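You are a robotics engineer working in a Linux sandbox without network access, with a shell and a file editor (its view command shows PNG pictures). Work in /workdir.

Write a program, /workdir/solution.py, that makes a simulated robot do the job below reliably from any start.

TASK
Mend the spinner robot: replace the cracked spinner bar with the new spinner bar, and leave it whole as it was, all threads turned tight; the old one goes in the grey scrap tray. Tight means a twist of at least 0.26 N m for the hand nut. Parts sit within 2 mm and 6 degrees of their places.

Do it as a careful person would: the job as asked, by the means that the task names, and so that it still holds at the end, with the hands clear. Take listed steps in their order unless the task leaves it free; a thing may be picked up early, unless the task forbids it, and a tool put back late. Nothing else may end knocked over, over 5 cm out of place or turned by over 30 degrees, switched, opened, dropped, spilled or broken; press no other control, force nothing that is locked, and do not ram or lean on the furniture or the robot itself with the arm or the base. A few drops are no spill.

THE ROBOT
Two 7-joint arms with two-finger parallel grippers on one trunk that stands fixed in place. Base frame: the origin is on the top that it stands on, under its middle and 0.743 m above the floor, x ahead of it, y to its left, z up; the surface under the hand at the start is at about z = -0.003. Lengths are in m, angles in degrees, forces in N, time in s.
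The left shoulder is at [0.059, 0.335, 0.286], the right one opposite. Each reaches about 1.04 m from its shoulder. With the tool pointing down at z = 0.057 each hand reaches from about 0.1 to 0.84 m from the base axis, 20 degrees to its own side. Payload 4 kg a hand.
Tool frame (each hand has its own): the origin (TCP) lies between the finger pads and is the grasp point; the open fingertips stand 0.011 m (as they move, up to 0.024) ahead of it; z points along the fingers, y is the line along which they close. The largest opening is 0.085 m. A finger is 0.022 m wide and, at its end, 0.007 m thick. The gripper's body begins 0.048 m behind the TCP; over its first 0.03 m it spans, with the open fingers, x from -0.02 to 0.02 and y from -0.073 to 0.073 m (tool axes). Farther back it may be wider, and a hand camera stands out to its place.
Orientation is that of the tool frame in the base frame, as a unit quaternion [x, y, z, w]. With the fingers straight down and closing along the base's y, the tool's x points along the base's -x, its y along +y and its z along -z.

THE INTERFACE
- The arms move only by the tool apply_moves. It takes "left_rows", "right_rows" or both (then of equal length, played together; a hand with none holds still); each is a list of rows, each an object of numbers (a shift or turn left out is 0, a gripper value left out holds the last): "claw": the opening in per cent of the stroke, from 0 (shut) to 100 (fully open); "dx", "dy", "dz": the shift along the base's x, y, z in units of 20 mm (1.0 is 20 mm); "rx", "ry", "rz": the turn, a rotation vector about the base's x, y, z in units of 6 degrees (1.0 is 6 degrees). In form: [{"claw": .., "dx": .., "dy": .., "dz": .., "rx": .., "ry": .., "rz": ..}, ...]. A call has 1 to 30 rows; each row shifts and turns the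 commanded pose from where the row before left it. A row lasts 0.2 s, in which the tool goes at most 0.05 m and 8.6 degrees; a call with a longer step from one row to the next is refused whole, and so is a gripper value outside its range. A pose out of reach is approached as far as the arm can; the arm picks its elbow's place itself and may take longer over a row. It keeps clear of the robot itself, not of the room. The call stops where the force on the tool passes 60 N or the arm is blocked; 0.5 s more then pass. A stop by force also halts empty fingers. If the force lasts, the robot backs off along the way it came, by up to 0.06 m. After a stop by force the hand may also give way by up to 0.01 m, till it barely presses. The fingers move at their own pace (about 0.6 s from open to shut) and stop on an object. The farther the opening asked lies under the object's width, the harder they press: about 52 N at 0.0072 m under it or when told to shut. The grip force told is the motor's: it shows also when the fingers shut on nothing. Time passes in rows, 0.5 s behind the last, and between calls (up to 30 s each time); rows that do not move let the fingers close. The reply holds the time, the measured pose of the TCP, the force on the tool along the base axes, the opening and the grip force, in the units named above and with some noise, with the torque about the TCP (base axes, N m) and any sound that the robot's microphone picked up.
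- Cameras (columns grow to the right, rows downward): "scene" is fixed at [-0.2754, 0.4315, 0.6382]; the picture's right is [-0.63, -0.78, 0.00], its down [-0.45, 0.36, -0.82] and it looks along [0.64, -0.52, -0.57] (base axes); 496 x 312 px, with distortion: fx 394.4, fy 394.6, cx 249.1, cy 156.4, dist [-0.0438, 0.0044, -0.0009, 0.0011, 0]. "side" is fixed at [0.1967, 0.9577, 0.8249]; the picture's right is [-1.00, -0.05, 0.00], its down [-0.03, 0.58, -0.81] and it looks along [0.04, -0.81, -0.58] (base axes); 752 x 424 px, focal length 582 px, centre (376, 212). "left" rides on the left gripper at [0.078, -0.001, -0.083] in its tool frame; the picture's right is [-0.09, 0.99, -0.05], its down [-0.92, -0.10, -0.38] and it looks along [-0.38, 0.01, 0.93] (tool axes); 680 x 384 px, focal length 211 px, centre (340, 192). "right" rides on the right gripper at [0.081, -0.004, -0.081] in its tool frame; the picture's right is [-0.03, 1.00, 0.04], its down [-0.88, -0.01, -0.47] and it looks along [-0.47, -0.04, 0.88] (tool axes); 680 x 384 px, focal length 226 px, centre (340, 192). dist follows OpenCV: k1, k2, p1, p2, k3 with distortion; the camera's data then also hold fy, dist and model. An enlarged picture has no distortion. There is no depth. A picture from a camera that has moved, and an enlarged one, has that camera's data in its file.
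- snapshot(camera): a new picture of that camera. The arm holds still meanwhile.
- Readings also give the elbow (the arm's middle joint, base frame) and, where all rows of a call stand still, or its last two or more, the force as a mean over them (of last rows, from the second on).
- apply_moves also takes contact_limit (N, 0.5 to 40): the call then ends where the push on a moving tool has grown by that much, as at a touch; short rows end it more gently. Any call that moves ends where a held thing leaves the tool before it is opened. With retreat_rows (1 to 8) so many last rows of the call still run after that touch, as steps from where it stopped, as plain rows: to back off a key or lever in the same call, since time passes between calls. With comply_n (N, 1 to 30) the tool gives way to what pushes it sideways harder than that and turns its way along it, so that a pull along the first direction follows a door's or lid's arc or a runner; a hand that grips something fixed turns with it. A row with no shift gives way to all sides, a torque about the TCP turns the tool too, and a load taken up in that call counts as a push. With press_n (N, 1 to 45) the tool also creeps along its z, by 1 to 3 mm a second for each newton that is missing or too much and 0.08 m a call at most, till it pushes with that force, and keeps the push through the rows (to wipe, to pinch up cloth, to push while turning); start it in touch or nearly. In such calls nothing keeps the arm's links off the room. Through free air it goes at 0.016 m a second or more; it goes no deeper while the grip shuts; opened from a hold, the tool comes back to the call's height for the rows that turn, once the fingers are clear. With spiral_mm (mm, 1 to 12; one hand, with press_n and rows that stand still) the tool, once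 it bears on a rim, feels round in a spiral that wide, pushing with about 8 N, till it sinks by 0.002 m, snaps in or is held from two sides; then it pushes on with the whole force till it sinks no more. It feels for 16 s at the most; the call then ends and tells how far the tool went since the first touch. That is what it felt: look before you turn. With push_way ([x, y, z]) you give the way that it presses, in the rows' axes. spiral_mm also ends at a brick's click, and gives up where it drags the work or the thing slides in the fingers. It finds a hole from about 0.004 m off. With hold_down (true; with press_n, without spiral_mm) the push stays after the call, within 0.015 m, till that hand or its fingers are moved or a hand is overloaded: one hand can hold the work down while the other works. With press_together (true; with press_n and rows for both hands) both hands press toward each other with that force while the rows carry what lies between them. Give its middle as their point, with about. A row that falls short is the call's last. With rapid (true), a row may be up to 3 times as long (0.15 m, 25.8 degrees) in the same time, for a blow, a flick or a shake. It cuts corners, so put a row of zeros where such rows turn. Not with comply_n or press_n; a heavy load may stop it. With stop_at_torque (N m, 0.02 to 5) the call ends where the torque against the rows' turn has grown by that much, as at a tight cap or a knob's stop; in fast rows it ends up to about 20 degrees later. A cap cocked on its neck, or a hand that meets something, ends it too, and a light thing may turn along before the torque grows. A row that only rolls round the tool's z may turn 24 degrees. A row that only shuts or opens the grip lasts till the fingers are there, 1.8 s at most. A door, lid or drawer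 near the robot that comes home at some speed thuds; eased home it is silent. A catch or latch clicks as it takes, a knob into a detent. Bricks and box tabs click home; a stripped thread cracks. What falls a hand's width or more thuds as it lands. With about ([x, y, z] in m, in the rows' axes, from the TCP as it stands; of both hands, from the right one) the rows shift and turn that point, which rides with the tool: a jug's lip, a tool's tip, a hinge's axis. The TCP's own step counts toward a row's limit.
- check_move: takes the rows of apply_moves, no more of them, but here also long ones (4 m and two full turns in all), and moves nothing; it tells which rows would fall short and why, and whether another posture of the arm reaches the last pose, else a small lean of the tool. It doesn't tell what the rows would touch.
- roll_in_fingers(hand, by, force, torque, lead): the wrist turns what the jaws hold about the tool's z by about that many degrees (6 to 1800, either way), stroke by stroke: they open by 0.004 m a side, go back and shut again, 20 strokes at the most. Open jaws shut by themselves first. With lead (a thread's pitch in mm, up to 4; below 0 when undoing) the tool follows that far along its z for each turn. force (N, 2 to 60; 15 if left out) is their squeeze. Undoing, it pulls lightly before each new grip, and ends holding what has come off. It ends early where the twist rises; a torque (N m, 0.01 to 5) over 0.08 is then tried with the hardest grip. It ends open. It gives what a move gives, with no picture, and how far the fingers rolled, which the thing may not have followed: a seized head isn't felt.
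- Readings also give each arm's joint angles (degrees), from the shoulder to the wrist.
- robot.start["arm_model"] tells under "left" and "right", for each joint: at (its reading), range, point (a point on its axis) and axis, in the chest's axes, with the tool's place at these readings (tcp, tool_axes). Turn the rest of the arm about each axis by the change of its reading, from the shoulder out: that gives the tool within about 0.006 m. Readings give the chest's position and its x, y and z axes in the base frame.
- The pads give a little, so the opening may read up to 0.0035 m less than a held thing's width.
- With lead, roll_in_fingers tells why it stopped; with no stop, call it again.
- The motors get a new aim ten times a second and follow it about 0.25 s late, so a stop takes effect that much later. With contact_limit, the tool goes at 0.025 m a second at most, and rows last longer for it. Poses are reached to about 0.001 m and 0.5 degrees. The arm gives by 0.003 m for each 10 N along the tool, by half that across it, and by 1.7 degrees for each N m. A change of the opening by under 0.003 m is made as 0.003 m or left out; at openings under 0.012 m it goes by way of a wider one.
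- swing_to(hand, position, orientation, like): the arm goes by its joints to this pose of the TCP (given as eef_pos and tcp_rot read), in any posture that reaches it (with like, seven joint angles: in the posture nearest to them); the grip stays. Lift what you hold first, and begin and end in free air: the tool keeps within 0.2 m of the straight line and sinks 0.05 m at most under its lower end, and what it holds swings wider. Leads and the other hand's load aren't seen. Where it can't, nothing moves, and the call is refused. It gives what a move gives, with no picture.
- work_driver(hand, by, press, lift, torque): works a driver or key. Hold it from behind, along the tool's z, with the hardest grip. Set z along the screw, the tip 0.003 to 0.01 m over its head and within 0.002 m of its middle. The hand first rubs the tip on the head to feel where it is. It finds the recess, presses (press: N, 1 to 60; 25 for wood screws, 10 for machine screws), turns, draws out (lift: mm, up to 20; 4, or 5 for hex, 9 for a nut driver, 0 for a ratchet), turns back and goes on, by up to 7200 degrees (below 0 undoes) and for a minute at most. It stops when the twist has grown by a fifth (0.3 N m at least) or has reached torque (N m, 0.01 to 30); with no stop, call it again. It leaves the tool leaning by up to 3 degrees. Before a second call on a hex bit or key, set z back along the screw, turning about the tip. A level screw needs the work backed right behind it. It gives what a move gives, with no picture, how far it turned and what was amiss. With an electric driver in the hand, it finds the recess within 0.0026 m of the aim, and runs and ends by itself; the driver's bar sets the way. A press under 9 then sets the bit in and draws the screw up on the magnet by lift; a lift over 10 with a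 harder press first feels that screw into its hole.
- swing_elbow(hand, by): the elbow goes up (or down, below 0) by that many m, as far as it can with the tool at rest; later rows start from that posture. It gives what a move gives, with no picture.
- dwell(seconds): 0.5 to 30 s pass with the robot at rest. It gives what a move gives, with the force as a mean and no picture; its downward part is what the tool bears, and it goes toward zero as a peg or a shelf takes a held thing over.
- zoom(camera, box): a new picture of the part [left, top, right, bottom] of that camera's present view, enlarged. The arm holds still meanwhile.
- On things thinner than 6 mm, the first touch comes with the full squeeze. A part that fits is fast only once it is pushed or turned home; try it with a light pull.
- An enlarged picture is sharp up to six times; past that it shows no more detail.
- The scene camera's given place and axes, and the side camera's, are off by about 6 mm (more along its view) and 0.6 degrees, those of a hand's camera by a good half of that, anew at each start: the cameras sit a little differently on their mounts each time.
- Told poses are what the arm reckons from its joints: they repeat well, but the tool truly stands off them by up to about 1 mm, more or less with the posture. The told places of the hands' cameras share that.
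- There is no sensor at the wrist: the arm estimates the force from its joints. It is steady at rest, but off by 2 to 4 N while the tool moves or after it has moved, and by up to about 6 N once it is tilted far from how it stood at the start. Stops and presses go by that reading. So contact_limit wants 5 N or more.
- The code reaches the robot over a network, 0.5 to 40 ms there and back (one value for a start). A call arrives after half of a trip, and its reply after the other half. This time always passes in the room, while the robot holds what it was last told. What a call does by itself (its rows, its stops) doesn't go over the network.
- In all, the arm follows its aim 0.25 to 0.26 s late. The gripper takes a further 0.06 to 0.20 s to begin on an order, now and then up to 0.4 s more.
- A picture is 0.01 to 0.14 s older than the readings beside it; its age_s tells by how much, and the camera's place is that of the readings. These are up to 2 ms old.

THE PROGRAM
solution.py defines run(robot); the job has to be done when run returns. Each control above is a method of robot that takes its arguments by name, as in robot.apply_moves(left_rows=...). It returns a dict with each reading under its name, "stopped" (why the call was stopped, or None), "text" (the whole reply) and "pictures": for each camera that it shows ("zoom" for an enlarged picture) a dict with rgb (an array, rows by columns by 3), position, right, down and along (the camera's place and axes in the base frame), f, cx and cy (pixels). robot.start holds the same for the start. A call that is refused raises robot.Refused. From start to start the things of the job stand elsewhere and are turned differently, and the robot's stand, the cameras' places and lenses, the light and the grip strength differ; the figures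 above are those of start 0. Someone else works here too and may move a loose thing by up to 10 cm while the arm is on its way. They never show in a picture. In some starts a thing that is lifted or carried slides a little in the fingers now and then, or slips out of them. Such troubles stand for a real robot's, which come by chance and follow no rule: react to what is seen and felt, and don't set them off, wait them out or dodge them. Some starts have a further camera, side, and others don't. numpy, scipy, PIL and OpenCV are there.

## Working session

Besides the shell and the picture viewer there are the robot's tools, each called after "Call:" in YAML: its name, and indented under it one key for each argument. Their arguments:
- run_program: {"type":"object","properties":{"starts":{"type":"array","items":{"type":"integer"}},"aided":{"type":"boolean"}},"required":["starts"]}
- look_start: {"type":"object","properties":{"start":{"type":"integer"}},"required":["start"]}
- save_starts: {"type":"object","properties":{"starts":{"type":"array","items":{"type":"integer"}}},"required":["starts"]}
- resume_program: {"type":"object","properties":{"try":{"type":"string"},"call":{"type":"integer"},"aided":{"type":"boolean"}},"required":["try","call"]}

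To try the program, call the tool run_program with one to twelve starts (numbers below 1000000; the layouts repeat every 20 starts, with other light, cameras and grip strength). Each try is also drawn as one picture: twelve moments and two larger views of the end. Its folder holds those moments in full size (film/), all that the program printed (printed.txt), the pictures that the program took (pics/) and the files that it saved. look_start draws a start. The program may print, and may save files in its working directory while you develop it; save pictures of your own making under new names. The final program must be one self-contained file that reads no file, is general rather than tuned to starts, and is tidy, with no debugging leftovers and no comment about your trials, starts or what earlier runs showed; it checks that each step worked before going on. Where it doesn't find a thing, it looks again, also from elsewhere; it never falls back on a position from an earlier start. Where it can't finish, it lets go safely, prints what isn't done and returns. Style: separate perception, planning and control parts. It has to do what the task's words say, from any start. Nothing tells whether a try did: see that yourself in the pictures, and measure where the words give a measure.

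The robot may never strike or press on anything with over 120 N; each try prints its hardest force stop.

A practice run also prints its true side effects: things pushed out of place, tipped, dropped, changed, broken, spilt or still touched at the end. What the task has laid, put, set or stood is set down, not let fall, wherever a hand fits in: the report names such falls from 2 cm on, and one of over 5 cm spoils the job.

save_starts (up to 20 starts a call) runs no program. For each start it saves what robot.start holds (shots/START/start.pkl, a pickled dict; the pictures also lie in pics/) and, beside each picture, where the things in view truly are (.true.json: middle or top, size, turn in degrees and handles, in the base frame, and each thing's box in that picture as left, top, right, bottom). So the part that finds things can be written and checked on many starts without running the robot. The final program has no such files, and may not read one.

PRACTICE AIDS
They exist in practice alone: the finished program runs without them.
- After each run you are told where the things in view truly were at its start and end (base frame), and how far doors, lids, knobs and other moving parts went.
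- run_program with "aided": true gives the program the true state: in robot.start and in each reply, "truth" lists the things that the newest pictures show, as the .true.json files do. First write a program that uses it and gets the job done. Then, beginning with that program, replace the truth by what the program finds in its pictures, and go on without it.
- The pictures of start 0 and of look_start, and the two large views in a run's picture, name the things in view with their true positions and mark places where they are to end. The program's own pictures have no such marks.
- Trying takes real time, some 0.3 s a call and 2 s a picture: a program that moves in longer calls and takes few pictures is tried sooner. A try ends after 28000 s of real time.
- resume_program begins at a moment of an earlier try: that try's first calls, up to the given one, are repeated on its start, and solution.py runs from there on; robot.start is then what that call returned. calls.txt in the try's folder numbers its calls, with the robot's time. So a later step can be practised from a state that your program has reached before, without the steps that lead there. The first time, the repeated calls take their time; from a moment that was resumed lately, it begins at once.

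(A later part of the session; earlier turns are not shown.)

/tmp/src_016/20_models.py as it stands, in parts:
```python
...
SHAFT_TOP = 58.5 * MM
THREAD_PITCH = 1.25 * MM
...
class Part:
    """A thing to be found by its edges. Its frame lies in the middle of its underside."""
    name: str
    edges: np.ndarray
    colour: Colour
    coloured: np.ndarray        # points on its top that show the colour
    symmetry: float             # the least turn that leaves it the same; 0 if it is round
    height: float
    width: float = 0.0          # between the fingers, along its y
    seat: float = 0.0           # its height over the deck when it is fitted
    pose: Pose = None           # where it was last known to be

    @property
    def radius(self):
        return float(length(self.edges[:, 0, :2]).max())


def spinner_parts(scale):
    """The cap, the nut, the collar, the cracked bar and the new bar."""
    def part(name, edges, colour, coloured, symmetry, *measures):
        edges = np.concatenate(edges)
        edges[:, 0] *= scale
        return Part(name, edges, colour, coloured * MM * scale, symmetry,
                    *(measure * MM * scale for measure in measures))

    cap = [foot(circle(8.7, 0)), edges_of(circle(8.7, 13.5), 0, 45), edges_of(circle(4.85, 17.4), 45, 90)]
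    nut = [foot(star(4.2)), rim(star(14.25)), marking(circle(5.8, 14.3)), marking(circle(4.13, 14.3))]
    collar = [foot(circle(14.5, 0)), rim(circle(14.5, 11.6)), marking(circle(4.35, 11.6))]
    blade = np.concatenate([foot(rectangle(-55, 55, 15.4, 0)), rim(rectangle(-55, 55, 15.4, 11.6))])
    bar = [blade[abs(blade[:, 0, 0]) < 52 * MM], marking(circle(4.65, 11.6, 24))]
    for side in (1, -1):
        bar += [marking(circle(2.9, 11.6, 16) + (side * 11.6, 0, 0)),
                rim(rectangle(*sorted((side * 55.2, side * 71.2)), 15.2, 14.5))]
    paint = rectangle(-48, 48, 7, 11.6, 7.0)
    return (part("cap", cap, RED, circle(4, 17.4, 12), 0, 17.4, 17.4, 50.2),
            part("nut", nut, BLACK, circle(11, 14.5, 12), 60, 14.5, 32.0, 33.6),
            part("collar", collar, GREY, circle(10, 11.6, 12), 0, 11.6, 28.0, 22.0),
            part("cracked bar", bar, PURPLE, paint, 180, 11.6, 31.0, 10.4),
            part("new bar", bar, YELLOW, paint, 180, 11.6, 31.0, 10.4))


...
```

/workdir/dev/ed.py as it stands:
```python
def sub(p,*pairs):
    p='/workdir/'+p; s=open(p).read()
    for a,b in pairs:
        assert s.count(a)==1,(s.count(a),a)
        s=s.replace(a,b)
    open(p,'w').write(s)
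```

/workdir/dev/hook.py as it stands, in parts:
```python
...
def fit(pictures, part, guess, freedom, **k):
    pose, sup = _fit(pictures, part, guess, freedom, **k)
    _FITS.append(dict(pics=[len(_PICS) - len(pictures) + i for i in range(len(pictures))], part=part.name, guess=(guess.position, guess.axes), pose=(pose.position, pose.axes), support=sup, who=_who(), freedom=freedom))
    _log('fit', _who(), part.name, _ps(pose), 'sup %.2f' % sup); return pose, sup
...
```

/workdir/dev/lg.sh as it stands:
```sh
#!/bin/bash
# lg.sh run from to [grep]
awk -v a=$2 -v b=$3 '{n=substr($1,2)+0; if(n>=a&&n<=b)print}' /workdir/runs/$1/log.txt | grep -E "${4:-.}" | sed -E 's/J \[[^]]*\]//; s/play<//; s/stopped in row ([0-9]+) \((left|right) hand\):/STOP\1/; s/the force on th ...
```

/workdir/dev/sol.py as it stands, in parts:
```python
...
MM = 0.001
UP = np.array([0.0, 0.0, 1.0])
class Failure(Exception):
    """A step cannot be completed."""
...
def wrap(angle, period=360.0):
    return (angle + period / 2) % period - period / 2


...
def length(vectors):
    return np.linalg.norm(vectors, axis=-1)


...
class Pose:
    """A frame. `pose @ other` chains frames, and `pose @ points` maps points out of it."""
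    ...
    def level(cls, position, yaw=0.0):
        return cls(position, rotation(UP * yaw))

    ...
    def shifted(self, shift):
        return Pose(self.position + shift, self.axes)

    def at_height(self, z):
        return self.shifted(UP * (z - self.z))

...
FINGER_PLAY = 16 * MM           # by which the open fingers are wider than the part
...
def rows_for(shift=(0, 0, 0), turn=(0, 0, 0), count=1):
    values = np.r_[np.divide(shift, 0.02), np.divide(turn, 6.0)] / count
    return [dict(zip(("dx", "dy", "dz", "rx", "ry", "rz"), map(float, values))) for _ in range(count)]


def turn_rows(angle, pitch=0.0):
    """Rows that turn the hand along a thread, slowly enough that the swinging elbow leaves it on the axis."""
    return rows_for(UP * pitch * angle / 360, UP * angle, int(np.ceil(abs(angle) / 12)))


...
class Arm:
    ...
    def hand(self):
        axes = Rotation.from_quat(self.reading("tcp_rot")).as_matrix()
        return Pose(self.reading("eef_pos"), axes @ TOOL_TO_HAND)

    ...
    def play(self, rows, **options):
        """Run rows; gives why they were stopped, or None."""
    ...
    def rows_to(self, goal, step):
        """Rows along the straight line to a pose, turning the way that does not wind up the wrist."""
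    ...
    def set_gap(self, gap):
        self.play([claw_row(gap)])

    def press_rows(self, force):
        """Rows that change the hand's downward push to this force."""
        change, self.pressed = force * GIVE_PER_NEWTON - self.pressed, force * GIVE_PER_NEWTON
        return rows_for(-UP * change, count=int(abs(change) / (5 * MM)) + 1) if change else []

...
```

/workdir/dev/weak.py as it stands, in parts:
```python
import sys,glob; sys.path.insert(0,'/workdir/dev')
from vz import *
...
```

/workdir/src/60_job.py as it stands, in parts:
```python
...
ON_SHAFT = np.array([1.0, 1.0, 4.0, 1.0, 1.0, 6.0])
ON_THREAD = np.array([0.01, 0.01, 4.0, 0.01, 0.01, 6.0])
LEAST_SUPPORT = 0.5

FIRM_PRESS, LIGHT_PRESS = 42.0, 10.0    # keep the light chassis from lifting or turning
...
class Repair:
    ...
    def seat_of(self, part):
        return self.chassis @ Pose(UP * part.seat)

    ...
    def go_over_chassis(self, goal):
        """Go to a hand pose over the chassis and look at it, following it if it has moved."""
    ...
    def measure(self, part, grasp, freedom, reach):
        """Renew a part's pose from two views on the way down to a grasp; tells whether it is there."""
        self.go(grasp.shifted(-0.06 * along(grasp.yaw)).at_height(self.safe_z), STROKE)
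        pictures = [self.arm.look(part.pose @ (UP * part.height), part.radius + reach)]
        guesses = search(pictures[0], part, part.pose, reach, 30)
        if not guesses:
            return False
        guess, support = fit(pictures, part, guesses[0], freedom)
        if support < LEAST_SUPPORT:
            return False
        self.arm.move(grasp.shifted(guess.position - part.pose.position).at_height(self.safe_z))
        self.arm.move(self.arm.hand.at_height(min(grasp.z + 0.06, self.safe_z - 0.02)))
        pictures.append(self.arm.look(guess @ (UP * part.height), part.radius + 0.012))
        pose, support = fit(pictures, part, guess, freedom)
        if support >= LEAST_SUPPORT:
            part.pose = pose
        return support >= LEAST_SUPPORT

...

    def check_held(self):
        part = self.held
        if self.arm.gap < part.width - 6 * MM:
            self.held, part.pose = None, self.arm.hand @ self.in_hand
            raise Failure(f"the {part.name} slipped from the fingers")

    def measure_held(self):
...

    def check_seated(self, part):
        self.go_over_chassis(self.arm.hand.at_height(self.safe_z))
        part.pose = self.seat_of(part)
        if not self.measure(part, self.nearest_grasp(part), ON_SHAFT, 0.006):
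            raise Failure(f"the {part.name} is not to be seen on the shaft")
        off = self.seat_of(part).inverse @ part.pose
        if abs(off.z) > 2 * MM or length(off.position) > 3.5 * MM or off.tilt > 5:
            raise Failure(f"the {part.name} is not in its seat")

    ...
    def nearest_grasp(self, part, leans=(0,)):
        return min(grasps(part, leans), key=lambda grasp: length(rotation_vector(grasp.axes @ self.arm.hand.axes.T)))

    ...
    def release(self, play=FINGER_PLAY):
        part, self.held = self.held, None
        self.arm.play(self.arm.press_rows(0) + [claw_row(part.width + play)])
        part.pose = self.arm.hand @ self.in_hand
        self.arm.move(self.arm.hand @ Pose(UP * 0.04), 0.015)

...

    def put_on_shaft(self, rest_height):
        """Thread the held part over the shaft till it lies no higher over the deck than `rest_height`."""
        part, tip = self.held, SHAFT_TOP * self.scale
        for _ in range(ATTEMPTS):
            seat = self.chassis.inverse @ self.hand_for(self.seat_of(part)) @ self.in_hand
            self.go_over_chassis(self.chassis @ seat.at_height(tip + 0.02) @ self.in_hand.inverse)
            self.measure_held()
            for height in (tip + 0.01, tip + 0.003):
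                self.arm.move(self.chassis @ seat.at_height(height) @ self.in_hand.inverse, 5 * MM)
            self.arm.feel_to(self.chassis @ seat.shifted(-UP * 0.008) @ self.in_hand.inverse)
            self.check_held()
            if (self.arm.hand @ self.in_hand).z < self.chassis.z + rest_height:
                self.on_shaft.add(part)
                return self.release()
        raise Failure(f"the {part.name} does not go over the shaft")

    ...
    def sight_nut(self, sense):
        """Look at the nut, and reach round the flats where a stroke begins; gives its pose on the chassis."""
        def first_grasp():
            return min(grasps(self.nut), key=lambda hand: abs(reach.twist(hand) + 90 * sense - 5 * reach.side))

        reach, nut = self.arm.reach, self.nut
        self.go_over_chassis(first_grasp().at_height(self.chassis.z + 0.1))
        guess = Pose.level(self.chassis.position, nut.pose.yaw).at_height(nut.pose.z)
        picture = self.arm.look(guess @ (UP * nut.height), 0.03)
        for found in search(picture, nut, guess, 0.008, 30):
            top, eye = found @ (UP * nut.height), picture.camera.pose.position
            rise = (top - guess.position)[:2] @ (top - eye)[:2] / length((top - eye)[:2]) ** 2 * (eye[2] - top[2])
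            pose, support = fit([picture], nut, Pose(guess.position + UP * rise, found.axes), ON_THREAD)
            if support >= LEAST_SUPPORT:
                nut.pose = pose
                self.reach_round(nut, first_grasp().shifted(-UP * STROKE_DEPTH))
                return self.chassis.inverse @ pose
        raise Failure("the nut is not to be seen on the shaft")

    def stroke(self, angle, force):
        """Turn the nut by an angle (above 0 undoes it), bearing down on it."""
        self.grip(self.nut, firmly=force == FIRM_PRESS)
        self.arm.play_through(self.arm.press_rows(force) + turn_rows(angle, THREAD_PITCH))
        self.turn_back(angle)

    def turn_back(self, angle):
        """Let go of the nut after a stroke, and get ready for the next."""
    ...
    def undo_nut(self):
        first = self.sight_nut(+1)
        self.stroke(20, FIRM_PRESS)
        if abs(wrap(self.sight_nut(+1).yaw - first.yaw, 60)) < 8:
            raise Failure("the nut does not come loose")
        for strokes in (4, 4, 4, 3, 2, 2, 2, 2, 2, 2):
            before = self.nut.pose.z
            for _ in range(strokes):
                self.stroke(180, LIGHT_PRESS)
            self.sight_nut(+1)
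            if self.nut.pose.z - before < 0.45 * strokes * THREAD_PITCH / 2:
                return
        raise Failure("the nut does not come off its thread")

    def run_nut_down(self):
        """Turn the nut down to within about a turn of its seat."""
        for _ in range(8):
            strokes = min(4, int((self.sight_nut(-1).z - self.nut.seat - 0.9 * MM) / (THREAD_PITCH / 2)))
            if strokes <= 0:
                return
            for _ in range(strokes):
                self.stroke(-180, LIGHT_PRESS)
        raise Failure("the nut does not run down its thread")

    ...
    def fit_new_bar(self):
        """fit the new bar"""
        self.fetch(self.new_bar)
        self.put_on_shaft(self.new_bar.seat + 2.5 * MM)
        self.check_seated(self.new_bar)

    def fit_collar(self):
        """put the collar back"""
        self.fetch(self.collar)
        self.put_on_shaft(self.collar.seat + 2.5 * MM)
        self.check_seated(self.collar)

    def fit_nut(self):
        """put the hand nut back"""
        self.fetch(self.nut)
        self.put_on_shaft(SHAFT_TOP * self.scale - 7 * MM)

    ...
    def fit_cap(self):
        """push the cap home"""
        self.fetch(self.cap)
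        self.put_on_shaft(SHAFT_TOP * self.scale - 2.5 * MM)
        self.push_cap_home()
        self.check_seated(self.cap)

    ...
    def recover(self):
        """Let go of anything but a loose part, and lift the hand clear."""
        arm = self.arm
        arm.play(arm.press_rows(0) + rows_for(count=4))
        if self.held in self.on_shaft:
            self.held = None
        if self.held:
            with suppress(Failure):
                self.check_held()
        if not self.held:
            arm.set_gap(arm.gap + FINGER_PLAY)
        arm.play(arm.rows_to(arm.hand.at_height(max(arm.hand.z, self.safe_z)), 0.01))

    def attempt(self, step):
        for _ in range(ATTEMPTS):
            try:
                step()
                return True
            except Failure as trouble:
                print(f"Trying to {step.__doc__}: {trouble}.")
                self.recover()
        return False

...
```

View /tmp/a.png

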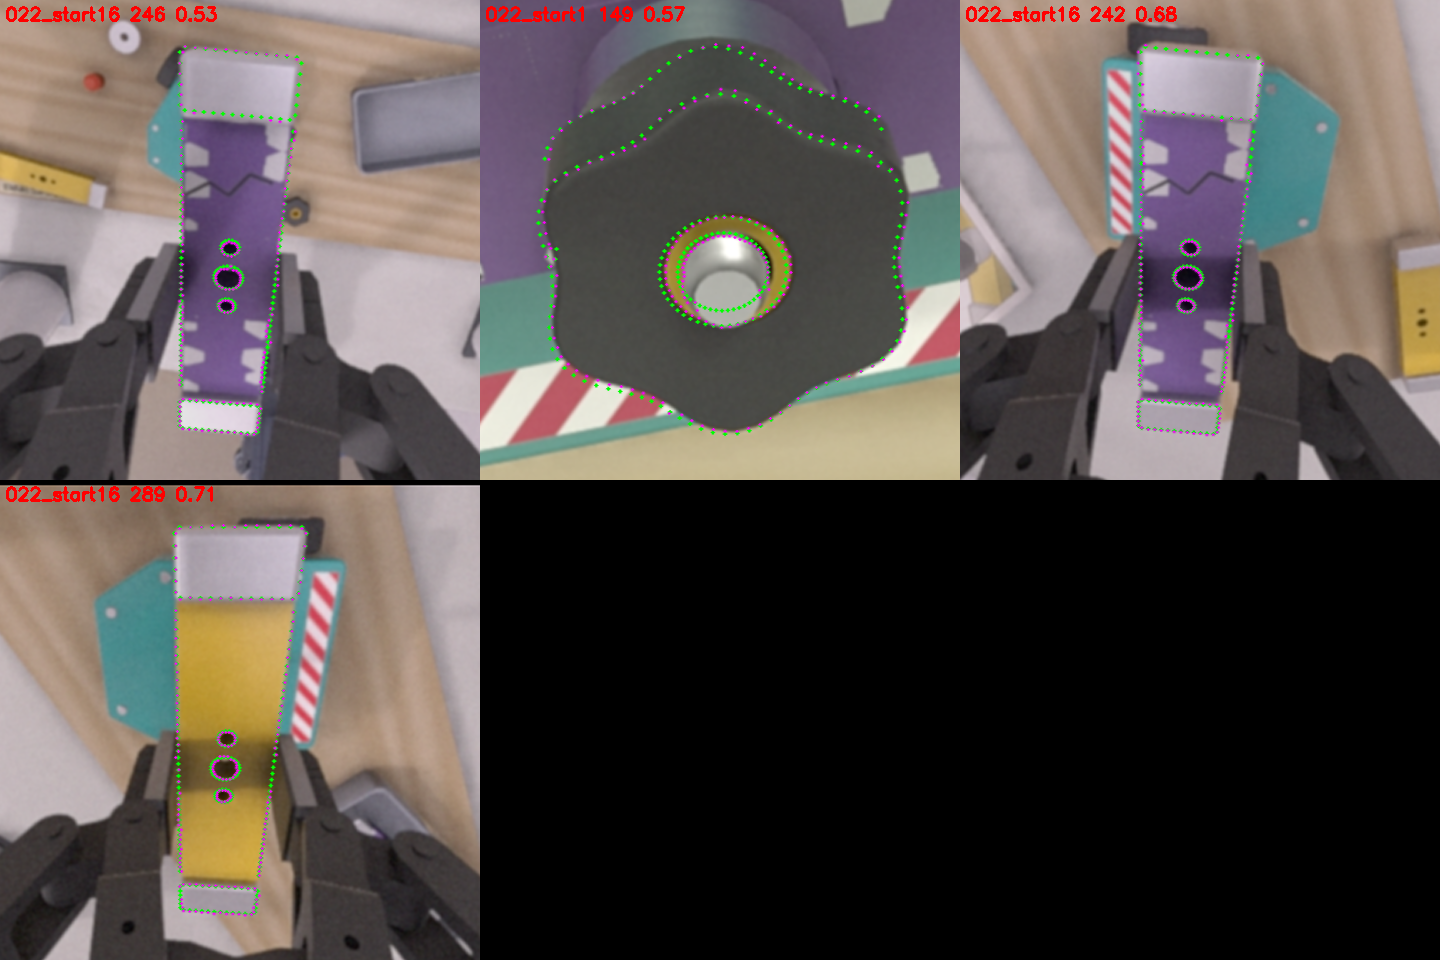

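```bash
cd /workdir && W=260 dev/lg.sh 018_start9 252 268 | head -30; grep -l "left the tool" runs/*/log.txt; grep -h "^\[.*\] held" runs/01[78]_*/log.txt runs/02[12]*/log.txt | wc -l; python3 - <<'E'
import re,glob,numpy as np
for f in sorted(glob.glob('/workdir/runs/0[12][0-9]_*/log.txt')):
    for l in open(f):
        m=re.match(r'\[(\d+) t\d+\] held (.*?) \[([^\]]*)\] y(\S+) l\[([^\]]*)\] -> \[([^\]]*)\] y(\S+) l\[([^\]]*)\]',l)
        if m:
            a=lambda s:np.array(s.split(),float)
            if np.linalg.norm(a(m[3])-a(m[6]))>2.5 or np.linalg.norm(a(m[5])-a(m[8]))>3: print(f.split('/')[-2],re.sub(' +',' ',l.strip()))
E
```

```text
[252 t424] r move<reach_round<fetch [233.5 200. 43.6] y-166.7 l[-0.3 -0. ] F [1.1, 0.5, 1.7] Tz 0.01 gap 0.0483 
[253 t426] r feel_to<reach_round<fetch [232.7 200.5 30.3] y-166.7 l[-0.9 0.4] F [-0.1, 0.1, 1.1] Tz 0.18 gap 0.0483 
[254 t427] r move<reach_round<fetch [233.5 200.5 26. ] y-166.7 l[-0.3 0.4] F [-0.6, 0.7, 1.0] Tz 0.09 gap 0.0483 
[255 t428] r set_gap<grip<fetch [233.5 200.6 26.1] y-166.7 l[-0.3 0.4] F [-0.7, 0.3, 1.3] Tz 0.09 gap 0.0321 
[256 t430] r move<fetch<fit_new_bar [233.5 199.7 45.9] y-166.7 l[-0.3 0.4] F [-0.4, 1.7, -2.4] Tz 0.06 gap 0.0321 
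[257 t431] r move<travel<go [233.2 199.5 167.7] y-166.7 l[-0.2 0.4] F [0.4, 2.3, -0.3] Tz 0.02 gap 0.0 STOP5 the held thing left the tool; the commanded pose is now the measured one thud
[257 t431] EXC put_on_shaft Failure('the right arm was stopped: STOP5 the held thing left the tool; the commanded pose is now the measured one')
[257 t431] EXC fit_new_bar Failure('the right arm was stopped: STOP5 the held thing left the tool; the commanded pose is now the measured one')
[258 t432] r recover<attempt [233.2 199.5 167.7] y-166.7 l[-0.3 0.4] F [0.3, 2.2, -0.2] Tz 0.02 gap 0.0 
[259 t433] r set_gap<recover<attempt [233.2 199.5 167.7] y-166.7 l[-0.3 0.4] F [0.2, 2.3, -0.2] Tz 0.02 gap 0.0159 
[260 t434] r recover<attempt [233.2 199.5 167.7] y-166.7 l[-0.3 0.4] F [0.4, 2.4, -0.1] Tz 0.0 gap 0.0159 
[261 t440] r move<travel<go [233.2 199.6 321.5] y-0.1 l[0. 0.] F [-0.8, 1.7, -0.6] Tz 0.08 gap 0.0852 
[263 t450] r move<travel<go [293.4 212.4 167.6] y-167.6 l[-0.1 0.2] F [-1.8, 1.4, 1.0] Tz 0.1 gap 0.0852 
[264 t450] fit measure<locate<fetch<fit_new_bar new bar [233.7 200.1 0.9] y13.3 l[-0.3 1.5] sup 0.85
[265 t451] r move<measure<locate [233.7 200.3 166.9] y-167.8 l[ 0.4 -0.3] F [0.4, 1.8, 1.6] Tz -0.01 gap 0.0852 
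[266 t453] r move<measure<locate [233.2 200. 85.4] y-167.8 l[ 0.3 -0.3] F [-0.1, -0.3, 1.1] Tz 0.22 gap 0.0852 
[267 t453] fit measure<locate<fetch<fit_new_bar new bar [233.9 200.1 1.6] y13.3 l[-0. 0.4] sup 0.85
[268 t454] r move<reach_round<fetch [234.1 200.6 44.1] y-166.6 l[-0.2 0.7] F [-1.6, -0.2, 3.0] Tz 0.22 gap 0.048 
runs/016_start0/log.txt
runs/018_start2/log.txt
runs/018_start9/log.txt
141
018_start5 [240 t408] held cracked bar [ 0.1 0.2 -26. ] y0.3 l[ 0.3 -0. ] -> [ -2.1 0.3 -27.9] y0.5 l[0.2 1.1]
022_start1 [462 t663] held cap [ -0.4 2.3 -27.7] y-0.1 l[0.3 5.7] -> [ -0.1 -0.2 -26.7] y-0.1 l[0.2 5.5]
022_start14 [231 t372] held cracked bar [ -1. 0.2 -25.5] y-0.1 l[ 0.1 -0.1] -> [ -2.8 0.7 -27.5] y0.1 l[0. 0.9]
022_start16 [246 t389] held cracked bar [ -0.5 0.1 -25.7] y-0.1 l[-0.2 0.5] -> [ 1.1 -0.2 -28. ] y0.2 l[-0.2 0.1]
022_start16 [350 t524] held nut [ -0.4 -0.1 -25.5] y0.4 l[-0.3 0.2] -> [ -1.1 0.1 -22.1] y-0.1 l[-0.2 1.2]
```

```bash
cd /workdir && cat > /tmp/e.py <<'E'
import sys; sys.path.insert(0,'/workdir/dev')
from ed import sub
sub('src/20_models.py',
('''    pose: Pose = None ''','''    proud: float = 0.0          # about how much higher it stays when it is only laid on the shaft
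    pose: Pose = None '''),
('17.4, 17.4, 50.2)','17.4, 17.4, 50.2, 1.2)'),
('14.5, 32.0, 33.6)','14.5, 32.0, 33.6, 7.0)'))
sub('src/60_job.py',
('LEAST_SUPPORT = 0.5','LEAST_SUPPORT, LEAST_SUPPORT_HELD = 0.5, 0.4'),
('''        if support < LEAST_SUPPORT:
            raise Failure(f"the {part.name} is not to be made''','''        if support < LEAST_SUPPORT_HELD:
            raise Failure(f"the {part.name} is not to be made'''),
('''            top, eye = found @ (UP * nut.height), picture.camera.pose.position
            rise = (top - guess.position)[:2] @ (top - eye)[:2] / length((top - eye)[:2]) ** 2 * (eye[2] - top[2])
            pose, support = fit([picture], nut, Pose(guess.position + UP * rise, found.axes), ON_THREAD)
''','''            ray = found @ (UP * nut.height) - picture.camera.pose.position
            to_shaft = ray * ((guess.position - found.position)[:2] @ ray[:2]) / (ray[:2] @ ray[:2])
            pose, support = fit([picture], nut, found.shifted(to_shaft), ON_THREAD)
'''),
('''    def check_seated(self, part):
        self.go_over_chassis(self.arm.hand.at_height(self.safe_z))
        part.pose = self.seat_of(part)
        if not self.measure(part, self.nearest_grasp(part), ON_SHAFT, 0.006):
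''','''    def measure_on_shaft(self, part, over_seat=0.0):
        """Renew a part's pose on the shaft; tells whether it is there."""
        self.go_over_chassis(Pose.level(self.chassis.position, self.arm.hand.yaw).at_height(self.safe_z))
        part.pose = self.seat_of(part).shifted(UP * over_seat)
        return self.measure(part, self.nearest_grasp(part), ON_SHAFT, 0.006)

    def check_seated(self, part):
        if not self.measure_on_shaft(part):
'''),
('''    def put_on_shaft(self, rest_height):
        """Thread the held part over the shaft till it lies no higher over the deck than `rest_height`."""
''','''    def put_on_shaft(self):
        """Thread the held part over the shaft and lower it till it rests."""
'''),
('< self.chassis.z + rest_height:','< self.seat_of(part).z + 2 * part.proud + 2.5 * MM:'),
('put_on_shaft(self.new_bar.seat + 2.5 * MM)','put_on_shaft()'),
('put_on_shaft(self.collar.seat + 2.5 * MM)','put_on_shaft()'),
('put_on_shaft(SHAFT_TOP * self.scale - 7 * MM)','put_on_shaft()'),
('put_on_shaft(SHAFT_TOP * self.scale - 2.5 * MM)','put_on_shaft()'),
('''    def check_held(self):
        part = self.held
        if self.arm.gap < part.width - 6 * MM:
            self.held, part.pose = None, self.arm.hand @ self.in_hand
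            raise Failure(f"the {part.name} slipped from the fingers")
''','''    def has_slipped(self):
        return self.arm.gap < self.held.width - 6 * MM

    def check_held(self):
        if self.has_slipped():
            raise Failure(f"the {self.held.name} slipped from the fingers")
'''),
('''        """Let go of anything but a loose part, and lift the hand clear."""
        arm = self.arm
        arm.play(arm.press_rows(0) + rows_for(count=4))
        if self.held in self.on_shaft:
            self.held = None
        if self.held:
            with suppress(Failure):
                self.check_held()
        if not self.held:
            arm.set_gap(arm.gap + FINGER_PLAY)
        arm.play(arm.rows_to(arm.hand.at_height(max(arm.hand.z, self.safe_z)), 0.01))
''','''        """Let go of anything but a loose part, lift the hand clear, and see where a lost part went."""
        arm, part = self.arm, self.held
        arm.play(arm.press_rows(0) + rows_for(count=4))
        lost = part is not None and self.has_slipped()
        if lost:
            part.pose = arm.hand @ self.in_hand
        if lost or part in self.on_shaft:
            self.held = None
        if not self.held:
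            arm.set_gap(arm.gap + FINGER_PLAY)
        arm.play(arm.rows_to(arm.hand.at_height(max(arm.hand.z, self.safe_z)), 0.01))
        if lost and length((part.pose.position - self.chassis.position)[:2]) < 0.02:
            self.on_shaft.discard(part)
            if self.measure_on_shaft(part, part.proud):
                self.on_shaft.add(part)
'''),
('''                self.recover()
''','''            with suppress(Failure):
                self.recover()
'''),
('''        first = self.sight_nut(+1)
        self.stroke(20, FIRM_PRESS)
        if abs(wrap(self.sight_nut(+1).yaw - first.yaw, 60)) < 8:
''','''        first = self.sight_nut(+1)
        self.turn_nut(20, FIRM_PRESS)
        self.release()
        if abs(wrap(self.sight_nut(+1).yaw - first.yaw, 60)) < 8:
'''),
('''    def stroke(self, angle, force):
''','''    def turn_nut(self, angle, force):
'''),
('''turn_rows(angle, THREAD_PITCH))
        self.turn_back(angle)
''','''turn_rows(angle, THREAD_PITCH))
'''),
('''                self.stroke(180, LIGHT_PRESS)
''','''                self.turn_nut(180, LIGHT_PRESS)
                self.turn_back(180)
'''),
('''                self.stroke(-180, LIGHT_PRESS)
''','''                self.turn_nut(-180, LIGHT_PRESS)
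                self.turn_back(-180)
'''))
E
python3 /tmp/e.py && dev/build.sh dev/hook.py
```

```text
(no output)
```

Call:
run_program:
  starts: [17,18,19,4,6,8,22,25,29,23]

```text
start 17: the program ran to its end; ended at 656 s after 459 calls; force stops 0; side effects: none; picture: runs/023_start17/film.png
truly, at the start (base frame, m): spinner robot middle [0.362, -0.029, 0.056], turned -77.0 degrees; new spinner bar middle [0.306, 0.223, 0.013], turned -6.0 degrees; clamp collar middle [0.366, -0.028, 0.074], turned -77.0 degrees; hand nut middle [0.366, -0.028, 0.088], turned -77.0 degrees; shaft cap middle [0.366, -0.028, 0.106], turned -77.0 degrees; cracked spinner bar middle [0.366, -0.028, 0.064], turned -77.0 degrees; grey scrap tray top [0.442, -0.255, 0.01], turned 103.0 degrees; scrap tray middle [0.442, -0.255, 0.019], turned 103.0 degrees; spinner robot leaflet middle [0.622, -0.065, 0.129], turned -87.0 degrees; spinner work board middle [0.358, -0.057, 0.001], turned -87.0 degrees
truly, at the end (base frame, m): spinner robot middle [0.362, -0.031, 0.056], turned -81.0 degrees; new spinner bar middle [0.367, -0.03, 0.064], turned -81.0 degrees; clamp collar middle [0.367, -0.03, 0.074], turned -80.0 degrees; hand nut middle [0.367, -0.03, 0.088], turned 64.0 degrees; shaft cap middle [0.367, -0.03, 0.106], turned 6.0 degrees; cracked spinner bar middle [0.441, -0.253, 0.017], turned -77.0 degrees; grey scrap tray top [0.442, -0.255, 0.01], turned 103.0 degrees; spinner work board middle [0.359, -0.057, 0.001], turned -87.0 degrees; spinner robot leaflet middle [0.622, -0.065, 0.129], turned -87.0 degrees; scrap tray middle [0.442, -0.255, 0.019], turned 103.0 degrees; grease tin middle [0.662, -0.581, 0.014], turned -59.0 degrees
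The spinner robot is mended.

start 18: the program ran to its end; ended at 739 s after 510 calls; force stops 0; side effects: none; picture: runs/023_start18/film.png
truly, at the start (base frame, m): spinner robot middle [0.305, -0.029, 0.058], turned -70.0 degrees; new spinner bar middle [0.265, 0.198, 0.016], turned 92.0 degrees; clamp collar middle [0.31, -0.028, 0.077], turned -70.0 degrees; hand nut middle [0.31, -0.028, 0.09], turned -70.0 degrees; shaft cap middle [0.31, -0.028, 0.109], turned -70.0 degrees; cracked spinner bar middle [0.31, -0.028, 0.067], turned -70.0 degrees; grey scrap tray top [0.378, -0.272, 0.012], turned 97.0 degrees; scrap tray middle [0.378, -0.272, 0.021], turned 97.0 degrees; spinner robot leaflet middle [0.599, -0.065, 0.132], turned -92.0 degrees; spinner work board middle [0.328, -0.053, 0.004], turned -87.0 degrees; grease tin middle [0.65, -0.504, 0.017], turned 134.0 degrees
truly, at the end (base frame, m): spinner robot middle [0.306, -0.029, 0.058], turned -71.0 degrees; new spinner bar middle [0.31, -0.027, 0.067], turned 109.0 degrees; clamp collar middle [0.311, -0.027, 0.077], turned -79.0 degrees; hand nut middle [0.31, -0.027, 0.09], turned 122.0 degrees; shaft cap middle [0.31, -0.027, 0.109], turned 18.0 degrees; cracked spinner bar middle [0.381, -0.267, 0.02], turned -83.0 degrees; grey scrap tray top [0.378, -0.273, 0.012], turned 97.0 degrees; spinner work board middle [0.328, -0.054, 0.004], turned -87.0 degrees; spinner robot leaflet middle [0.599, -0.065, 0.132], turned -92.0 degrees; scrap tray middle [0.378, -0.273, 0.021], turned 97.0 degrees; grease tin middle [0.65, -0.504, 0.017], turned 134.0 degrees
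The spinner robot is mended.

start 19: the program ran to its end; ended at 727 s after 491 calls; force stops 0; side effects: none; picture: runs/023_start19/film.png
truly, at the start (base frame, m): spinner robot middle [0.314, 0.073, 0.053], turned -124.0 degrees; new spinner bar middle [0.284, 0.255, 0.012], turned -4.0 degrees; clamp collar middle [0.318, 0.07, 0.072], turned -124.0 degrees; hand nut middle [0.318, 0.07, 0.085], turned -124.0 degrees; shaft cap middle [0.318, 0.07, 0.103], turned -124.0 degrees; cracked spinner bar middle [0.318, 0.07, 0.062], turned -124.0 degrees; grey scrap tray top [0.343, -0.162, 0.008], turned -86.0 degrees; spinner robot leaflet middle [0.563, -0.027, 0.129], turned -92.0 degrees; scrap tray middle [0.343, -0.162, 0.017], turned -86.0 degrees; spinner work board middle [0.304, 0.02, 0.0], turned -93.0 degrees; insulating tape roll middle [0.643, 0.465, 0.023], turned -110.0 degrees; masking tape roll middle [0.587, 0.593, 0.044], turned -131.0 degrees
truly, at the end (base frame, m): 
The spinner robot is mended.

start 4: the program ran to its end; ended at 725 s after 516 calls; force stops 0; side effects: none; picture: runs/023_start4/film.png
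truly, at the start (base frame, m): spinner robot middle [0.348, -0.047, 0.051], turned -117.0 degrees; new spinner bar middle [0.337, 0.209, 0.008], turned 145.0 degrees; clamp collar middle [0.353, -0.049, 0.07], turned -117.0 degrees; hand nut middle [0.353, -0.049, 0.083], turned -117.0 degrees; shaft cap middle [0.353, -0.049, 0.102], turned -117.0 degrees; cracked spinner bar middle [0.353, -0.049, 0.06], turned -117.0 degrees; grey scrap tray top [0.387, -0.245, 0.004], turned 97.0 degrees; scrap tray middle [0.387, -0.245, 0.013], turned 97.0 degrees; spinner robot leaflet middle [0.627, -0.116, 0.124], turned -89.0 degrees; spinner work board middle [0.337, -0.043, -0.005], turned -94.0 degrees; grease tin middle [0.684, -0.557, 0.009], turned -122.0 degrees
truly, at the end (base frame, m): spinner robot middle [0.351, -0.049, 0.051], turned -118.0 degrees; new spinner bar middle [0.355, -0.051, 0.06], turned 62.0 degrees; clamp collar middle [0.355, -0.051, 0.069], turned -111.0 degrees; hand nut middle [0.355, -0.052, 0.083], turned -15.0 degrees; shaft cap middle [0.355, -0.052, 0.102], turned -80.0 degrees; cracked spinner bar middle [0.39, -0.243, 0.012], turned -83.0 degrees; grey scrap tray top [0.388, -0.247, 0.004], turned 97.0 degrees; spinner work board middle [0.339, -0.044, -0.005], turned -94.0 degrees; scrap tray middle [0.388, -0.247, 0.013], turned 97.0 degrees; spinner robot leaflet middle [0.627, -0.116, 0.124], turned -89.0 degrees; battery charger middle [0.631, -0.733, 0.027], turned -53.0 degrees; grease tin middle [0.684, -0.557, 0.009], turned -122.0 degrees
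Trying to fit the new bar: the fingers did not close on the new bar.
Trying to fit the new bar: the new bar is not to be made out between the fingers.
Trying to fit the new bar: the new bar is not to be made out between the fingers.
The spinner robot is mended.

start 6: the program ran to its end; ended at 783 s after 539 calls; force stops 0; side effects: none; picture: runs/023_start6/film.png
truly, at the start (base frame, m): spinner robot middle [0.29, -0.096, 0.057], turned -78.0 degrees; new spinner bar middle [0.21, 0.114, 0.015], turned -163.0 degrees; clamp collar middle [0.295, -0.095, 0.076], turned -78.0 degrees; hand nut middle [0.295, -0.095, 0.089], turned -78.0 degrees; shaft cap middle [0.295, -0.095, 0.108], turned -78.0 degrees; cracked spinner bar middle [0.295, -0.095, 0.066], turned -78.0 degrees; grey scrap tray top [0.382, -0.279, 0.011], turned -83.0 degrees; grease tin middle [0.647, -0.503, 0.016], turned 72.0 degrees; scrap tray middle [0.382, -0.279, 0.02], turned -83.0 degrees; spinner robot leaflet middle [0.598, -0.149, 0.131], turned -86.0 degrees; battery charger middle [0.621, -0.675, 0.016], turned -46.0 degrees; spinner work board middle [0.305, -0.08, 0.002], turned -88.0 degrees
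truly, at the end (base frame, m): spinner robot middle [0.291, -0.097, 0.057], turned -81.0 degrees; new spinner bar middle [0.296, -0.097, 0.066], turned 99.0 degrees; clamp collar middle [0.296, -0.096, 0.076], turned -88.0 degrees; hand nut middle [0.295, -0.097, 0.089], turned 53.0 degrees; shaft cap middle [0.295, -0.097, 0.108], turned -21.0 degrees; cracked spinner bar middle [0.384, -0.274, 0.019], turned -82.0 degrees; grey scrap tray top [0.382, -0.279, 0.011], turned -83.0 degrees; spinner work board middle [0.305, -0.08, 0.002], turned -88.0 degrees; scrap tray middle [0.382, -0.279, 0.02], turned -83.0 degrees; spinner robot leaflet middle [0.598, -0.149, 0.131], turned -86.0 degrees; battery charger middle [0.621, -0.675, 0.016], turned -46.0 degrees; grease tin middle [0.647, -0.503, 0.016], turned 72.0 degrees
Trying to put the hand nut back: the fingers did not close on the nut.
The spinner robot is mended.

start 8: the program ran to its end; ended at 746 s after 506 calls; force stops 0; side effects: none; picture: runs/023_start8/film.png
truly, at the start (base frame, m): spinner robot middle [0.368, 0.029, 0.055], turned -89.0 degrees; new spinner bar middle [0.355, 0.206, 0.013], turned -126.0 degrees; clamp collar middle [0.373, 0.029, 0.073], turned -89.0 degrees; hand nut middle [0.373, 0.029, 0.086], turned -89.0 degrees; shaft cap middle [0.373, 0.029, 0.105], turned -89.0 degrees; cracked spinner bar middle [0.373, 0.029, 0.064], turned -89.0 degrees; grey scrap tray top [0.383, -0.176, 0.009], turned 79.0 degrees; spinner robot leaflet middle [0.61, -0.086, 0.129], turned -92.0 degrees; scrap tray middle [0.383, -0.176, 0.018], turned 79.0 degrees; spinner work board middle [0.346, 0.015, 0.001], turned -88.0 degrees; grease tin middle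 [0.653, -0.485, 0.014], turned -92.0 degrees; insulating tape roll middle [0.651, 0.43, 0.028], turned -118.0 degrees
truly, at the end (base frame, m): spinner robot middle [0.373, 0.03, 0.055], turned -92.0 degrees; new spinner bar middle [0.378, 0.03, 0.064], turned -92.0 degrees; clamp collar middle [0.378, 0.029, 0.073], turned -92.0 degrees; hand nut middle [0.378, 0.029, 0.086], turned -19.0 degrees; shaft cap middle [0.378, 0.029, 0.105], turned 0.0 degrees; cracked spinner bar middle [0.387, -0.172, 0.017], turned -101.0 degrees; grey scrap tray top [0.385, -0.175, 0.009], turned 79.0 degrees; spinner work board middle [0.348, 0.016, 0.001], turned -88.0 degrees; spinner robot leaflet middle [0.61, -0.086, 0.129], turned -92.0 degrees; scrap tray middle [0.385, -0.175, 0.018], turned 79.0 degrees; grease tin middle [0.653, -0.485, 0.014], turned -92.0 degrees
The spinner robot is mended.

start 22: the program ran to its end; ended at 795 s after 544 calls; force stops 0; side effects: none; picture: runs/023_start22/film.png
truly, at the start (base frame, m): spinner robot middle [0.35, 0.022, 0.052], turned -94.0 degrees; new spinner bar middle [0.248, 0.187, 0.011], turned -89.0 degrees; clamp collar middle [0.355, 0.021, 0.07], turned -94.0 degrees; hand nut middle [0.355, 0.021, 0.082], turned -94.0 degrees; shaft cap middle [0.355, 0.021, 0.1], turned -94.0 degrees; cracked spinner bar middle [0.355, 0.021, 0.06], turned -94.0 degrees; grey scrap tray top [0.323, -0.166, 0.008], turned 84.0 degrees; spinner robot leaflet middle [0.572, -0.026, 0.127], turned -91.0 degrees; scrap tray middle [0.323, -0.166, 0.017], turned 84.0 degrees; spinner work board middle [0.3, 0.028, -0.001], turned -98.0 degrees
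truly, at the end (base frame, m): spinner robot middle [0.354, 0.017, 0.052], turned -94.0 degrees; new spinner bar middle [0.359, 0.017, 0.06], turned -94.0 degrees; clamp collar middle [0.359, 0.016, 0.07], turned -96.0 degrees; hand nut middle [0.358, 0.017, 0.082], turned 7.0 degrees; shaft cap middle [0.358, 0.017, 0.1], turned 2.0 degrees; cracked spinner bar middle [0.325, -0.164, 0.015], turned -96.0 degrees; grey scrap tray top [0.324, -0.168, 0.008], turned 84.0 degrees; spinner work board middle [0.302, 0.026, -0.001], turned -98.0 degrees; spinner robot leaflet middle [0.572, -0.026, 0.127], turned -91.0 degrees; scrap tray middle [0.324, -0.168, 0.017], turned 84.0 degrees; grease tin middle [0.606, -0.45, 0.011], turned -50.0 degrees; battery charger middle [0.54, -0.63, 0.013], turned -112.0 degrees
Trying to push the cap home: the cap does not snap in.
Trying to push the cap home: the chassis comes along with the cap.
Trying to push the cap home: the chassis comes along with the cap.
Trying to push the cap home: the chassis comes along with the cap.
Not done: push the cap home.

start 25: the program ran to its end; ended at 758 s after 536 calls; force stops 0; side effects: none; picture: runs/023_start25/film.png
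truly, at the start (base frame, m): spinner robot middle [0.264, 0.0, 0.054], turned -78.0 degrees; new spinner bar middle [0.183, 0.199, 0.012], turned 58.0 degrees; clamp collar middle [0.269, 0.001, 0.072], turned -78.0 degrees; hand nut middle [0.269, 0.001, 0.085], turned -78.0 degrees; shaft cap middle [0.269, 0.001, 0.103], turned -78.0 degrees; cracked spinner bar middle [0.269, 0.001, 0.062], turned -78.0 degrees; grey scrap tray top [0.353, -0.214, 0.008], turned 101.0 degrees; scrap tray middle [0.353, -0.214, 0.017], turned 101.0 degrees; spinner robot leaflet middle [0.578, 0.006, 0.128], turned -91.0 degrees; grease tin middle [0.648, -0.453, 0.014], turned -30.0 degrees; spinner work board middle [0.303, -0.009, 0.0], turned -88.0 degrees
truly, at the end (base frame, m): spinner robot middle [0.265, -0.004, 0.054], turned -83.0 degrees; new spinner bar middle [0.269, -0.004, 0.062], turned 97.0 degrees; clamp collar middle [0.27, -0.004, 0.072], turned -86.0 degrees; hand nut middle [0.269, -0.004, 0.085], turned -86.0 degrees; shaft cap middle [0.269, -0.004, 0.103], turned 10.0 degrees; cracked spinner bar middle [0.356, -0.217, 0.016], turned -80.0 degrees; grey scrap tray top [0.354, -0.217, 0.008], turned 101.0 degrees; spinner work board middle [0.303, -0.011, 0.0], turned -87.0 degrees; scrap tray middle [0.354, -0.217, 0.017], turned 101.0 degrees; spinner robot leaflet middle [0.578, 0.006, 0.128], turned -91.0 degrees; grease tin middle [0.648, -0.453, 0.014], turned -30.0 degrees
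Trying to push the cap home: the cap does not snap in.
Trying to push the cap home: the chassis comes along with the cap.
Trying to push the cap home: the chassis comes along with the cap.
Trying to push the cap home: the chassis comes along with the cap.
Not done: push the cap home.

start 29: the program ran to its end; ended at 799 s after 543 calls; force stops 0; side effects: none; picture: runs/023_start29/film.png
truly, at the start (base frame, m): spinner robot middle [0.373, -0.004, 0.051], turned -86.0 degrees; new spinner bar middle [0.233, 0.201, 0.008], turned 13.0 degrees; clamp collar middle [0.378, -0.004, 0.07], turned -86.0 degrees; hand nut middle [0.378, -0.004, 0.083], turned -86.0 degrees; shaft cap middle [0.378, -0.004, 0.102], turned -86.0 degrees; cracked spinner bar middle [0.378, -0.004, 0.06], turned -86.0 degrees; grey scrap tray top [0.396, -0.237, 0.004], turned -98.0 degrees; scrap tray middle [0.396, -0.237, 0.014], turned -98.0 degrees; spinner work board middle [0.352, -0.03, -0.004], turned -92.0 degrees; spinner robot leaflet middle [0.622, 0.014, 0.124], turned -89.0 degrees
truly, at the end (base frame, m): spinner robot middle [0.374, -0.007, 0.051], turned -87.0 degrees; new spinner bar middle [0.379, -0.007, 0.06], turned -87.0 degrees; clamp collar middle [0.379, -0.007, 0.07], turned -66.0 degrees; hand nut middle [0.379, -0.007, 0.083], turned -165.0 degrees; shaft cap middle [0.379, -0.007, 0.102], turned -27.0 degrees; cracked spinner bar middle [0.396, -0.234, 0.012], turned -98.0 degrees; grey scrap tray top [0.397, -0.24, 0.004], turned -98.0 degrees; spinner work board middle [0.353, -0.031, -0.004], turned -92.0 degrees; spinner robot leaflet middle [0.622, 0.014, 0.124], turned -89.0 degrees; scrap tray middle [0.397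, -0.24, 0.014], turned -98.0 degrees; grease tin middle [0.629, -0.523, 0.01], turned -62.0 degrees
Trying to fit the new bar: the right arm was stopped: stopped in row 4 (right hand): the held thing left the tool; the commanded pose is now the measured one.
The spinner robot is mended.

start 23: the program ran to its end; ended at 788 s after 547 calls; force stops 0; side effects: none; picture: runs/023_start23/film.png
truly, at the start (base frame, m): spinner robot middle [0.308, -0.055, 0.058], turned -69.0 degrees; new spinner bar middle [0.291, 0.209, 0.016], turned -3.0 degrees; clamp collar middle [0.313, -0.053, 0.077], turned -69.0 degrees; hand nut middle [0.313, -0.053, 0.09], turned -69.0 degrees; shaft cap middle [0.313, -0.053, 0.109], turned -69.0 degrees; cracked spinner bar middle [0.313, -0.053, 0.067], turned -69.0 degrees; grey scrap tray top [0.368, -0.281, 0.012], turned -96.0 degrees; scrap tray middle [0.368, -0.281, 0.022], turned -96.0 degrees; spinner robot leaflet middle [0.585, -0.099, 0.132], turned -93.0 degrees; grease tin middle [0.57, -0.551, 0.018], turned -131.0 degrees; spinner work board middle [0.311, -0.062, 0.004], turned -92.0 degrees
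truly, at the end (base frame, m): spinner robot middle [0.307, -0.053, 0.058], turned -67.0 degrees; new spinner bar middle [0.311, -0.051, 0.067], turned -66.0 degrees; clamp collar middle [0.312, -0.051, 0.077], turned -74.0 degrees; hand nut middle [0.312, -0.051, 0.09], turned 66.0 degrees; shaft cap middle [0.312, -0.051, 0.109], turned -159.0 degrees; cracked spinner bar middle [0.368, -0.281, 0.02], turned -97.0 degrees; grey scrap tray top [0.368, -0.282, 0.012], turned -96.0 degrees; spinner work board middle [0.311, -0.064, 0.004], turned -92.0 degrees; spinner robot leaflet middle [0.585, -0.099, 0.132], turned -93.0 degrees; scrap tray middle [0.368, -0.282, 0.022], turned -96.0 degrees; battery charger middle [0.496, -0.735, 0.017], turned -96.0 degrees; grease tin middle [0.57, -0.551, 0.018], turned -131.0 degrees
Trying to fit the new bar: the fingers did not close on the new bar.
Trying to fit the new bar: the left arm was stopped: stopped in row 4 (left hand): the held thing left the tool; the commanded pose is now the measured one.
The spinner robot is mended.
```

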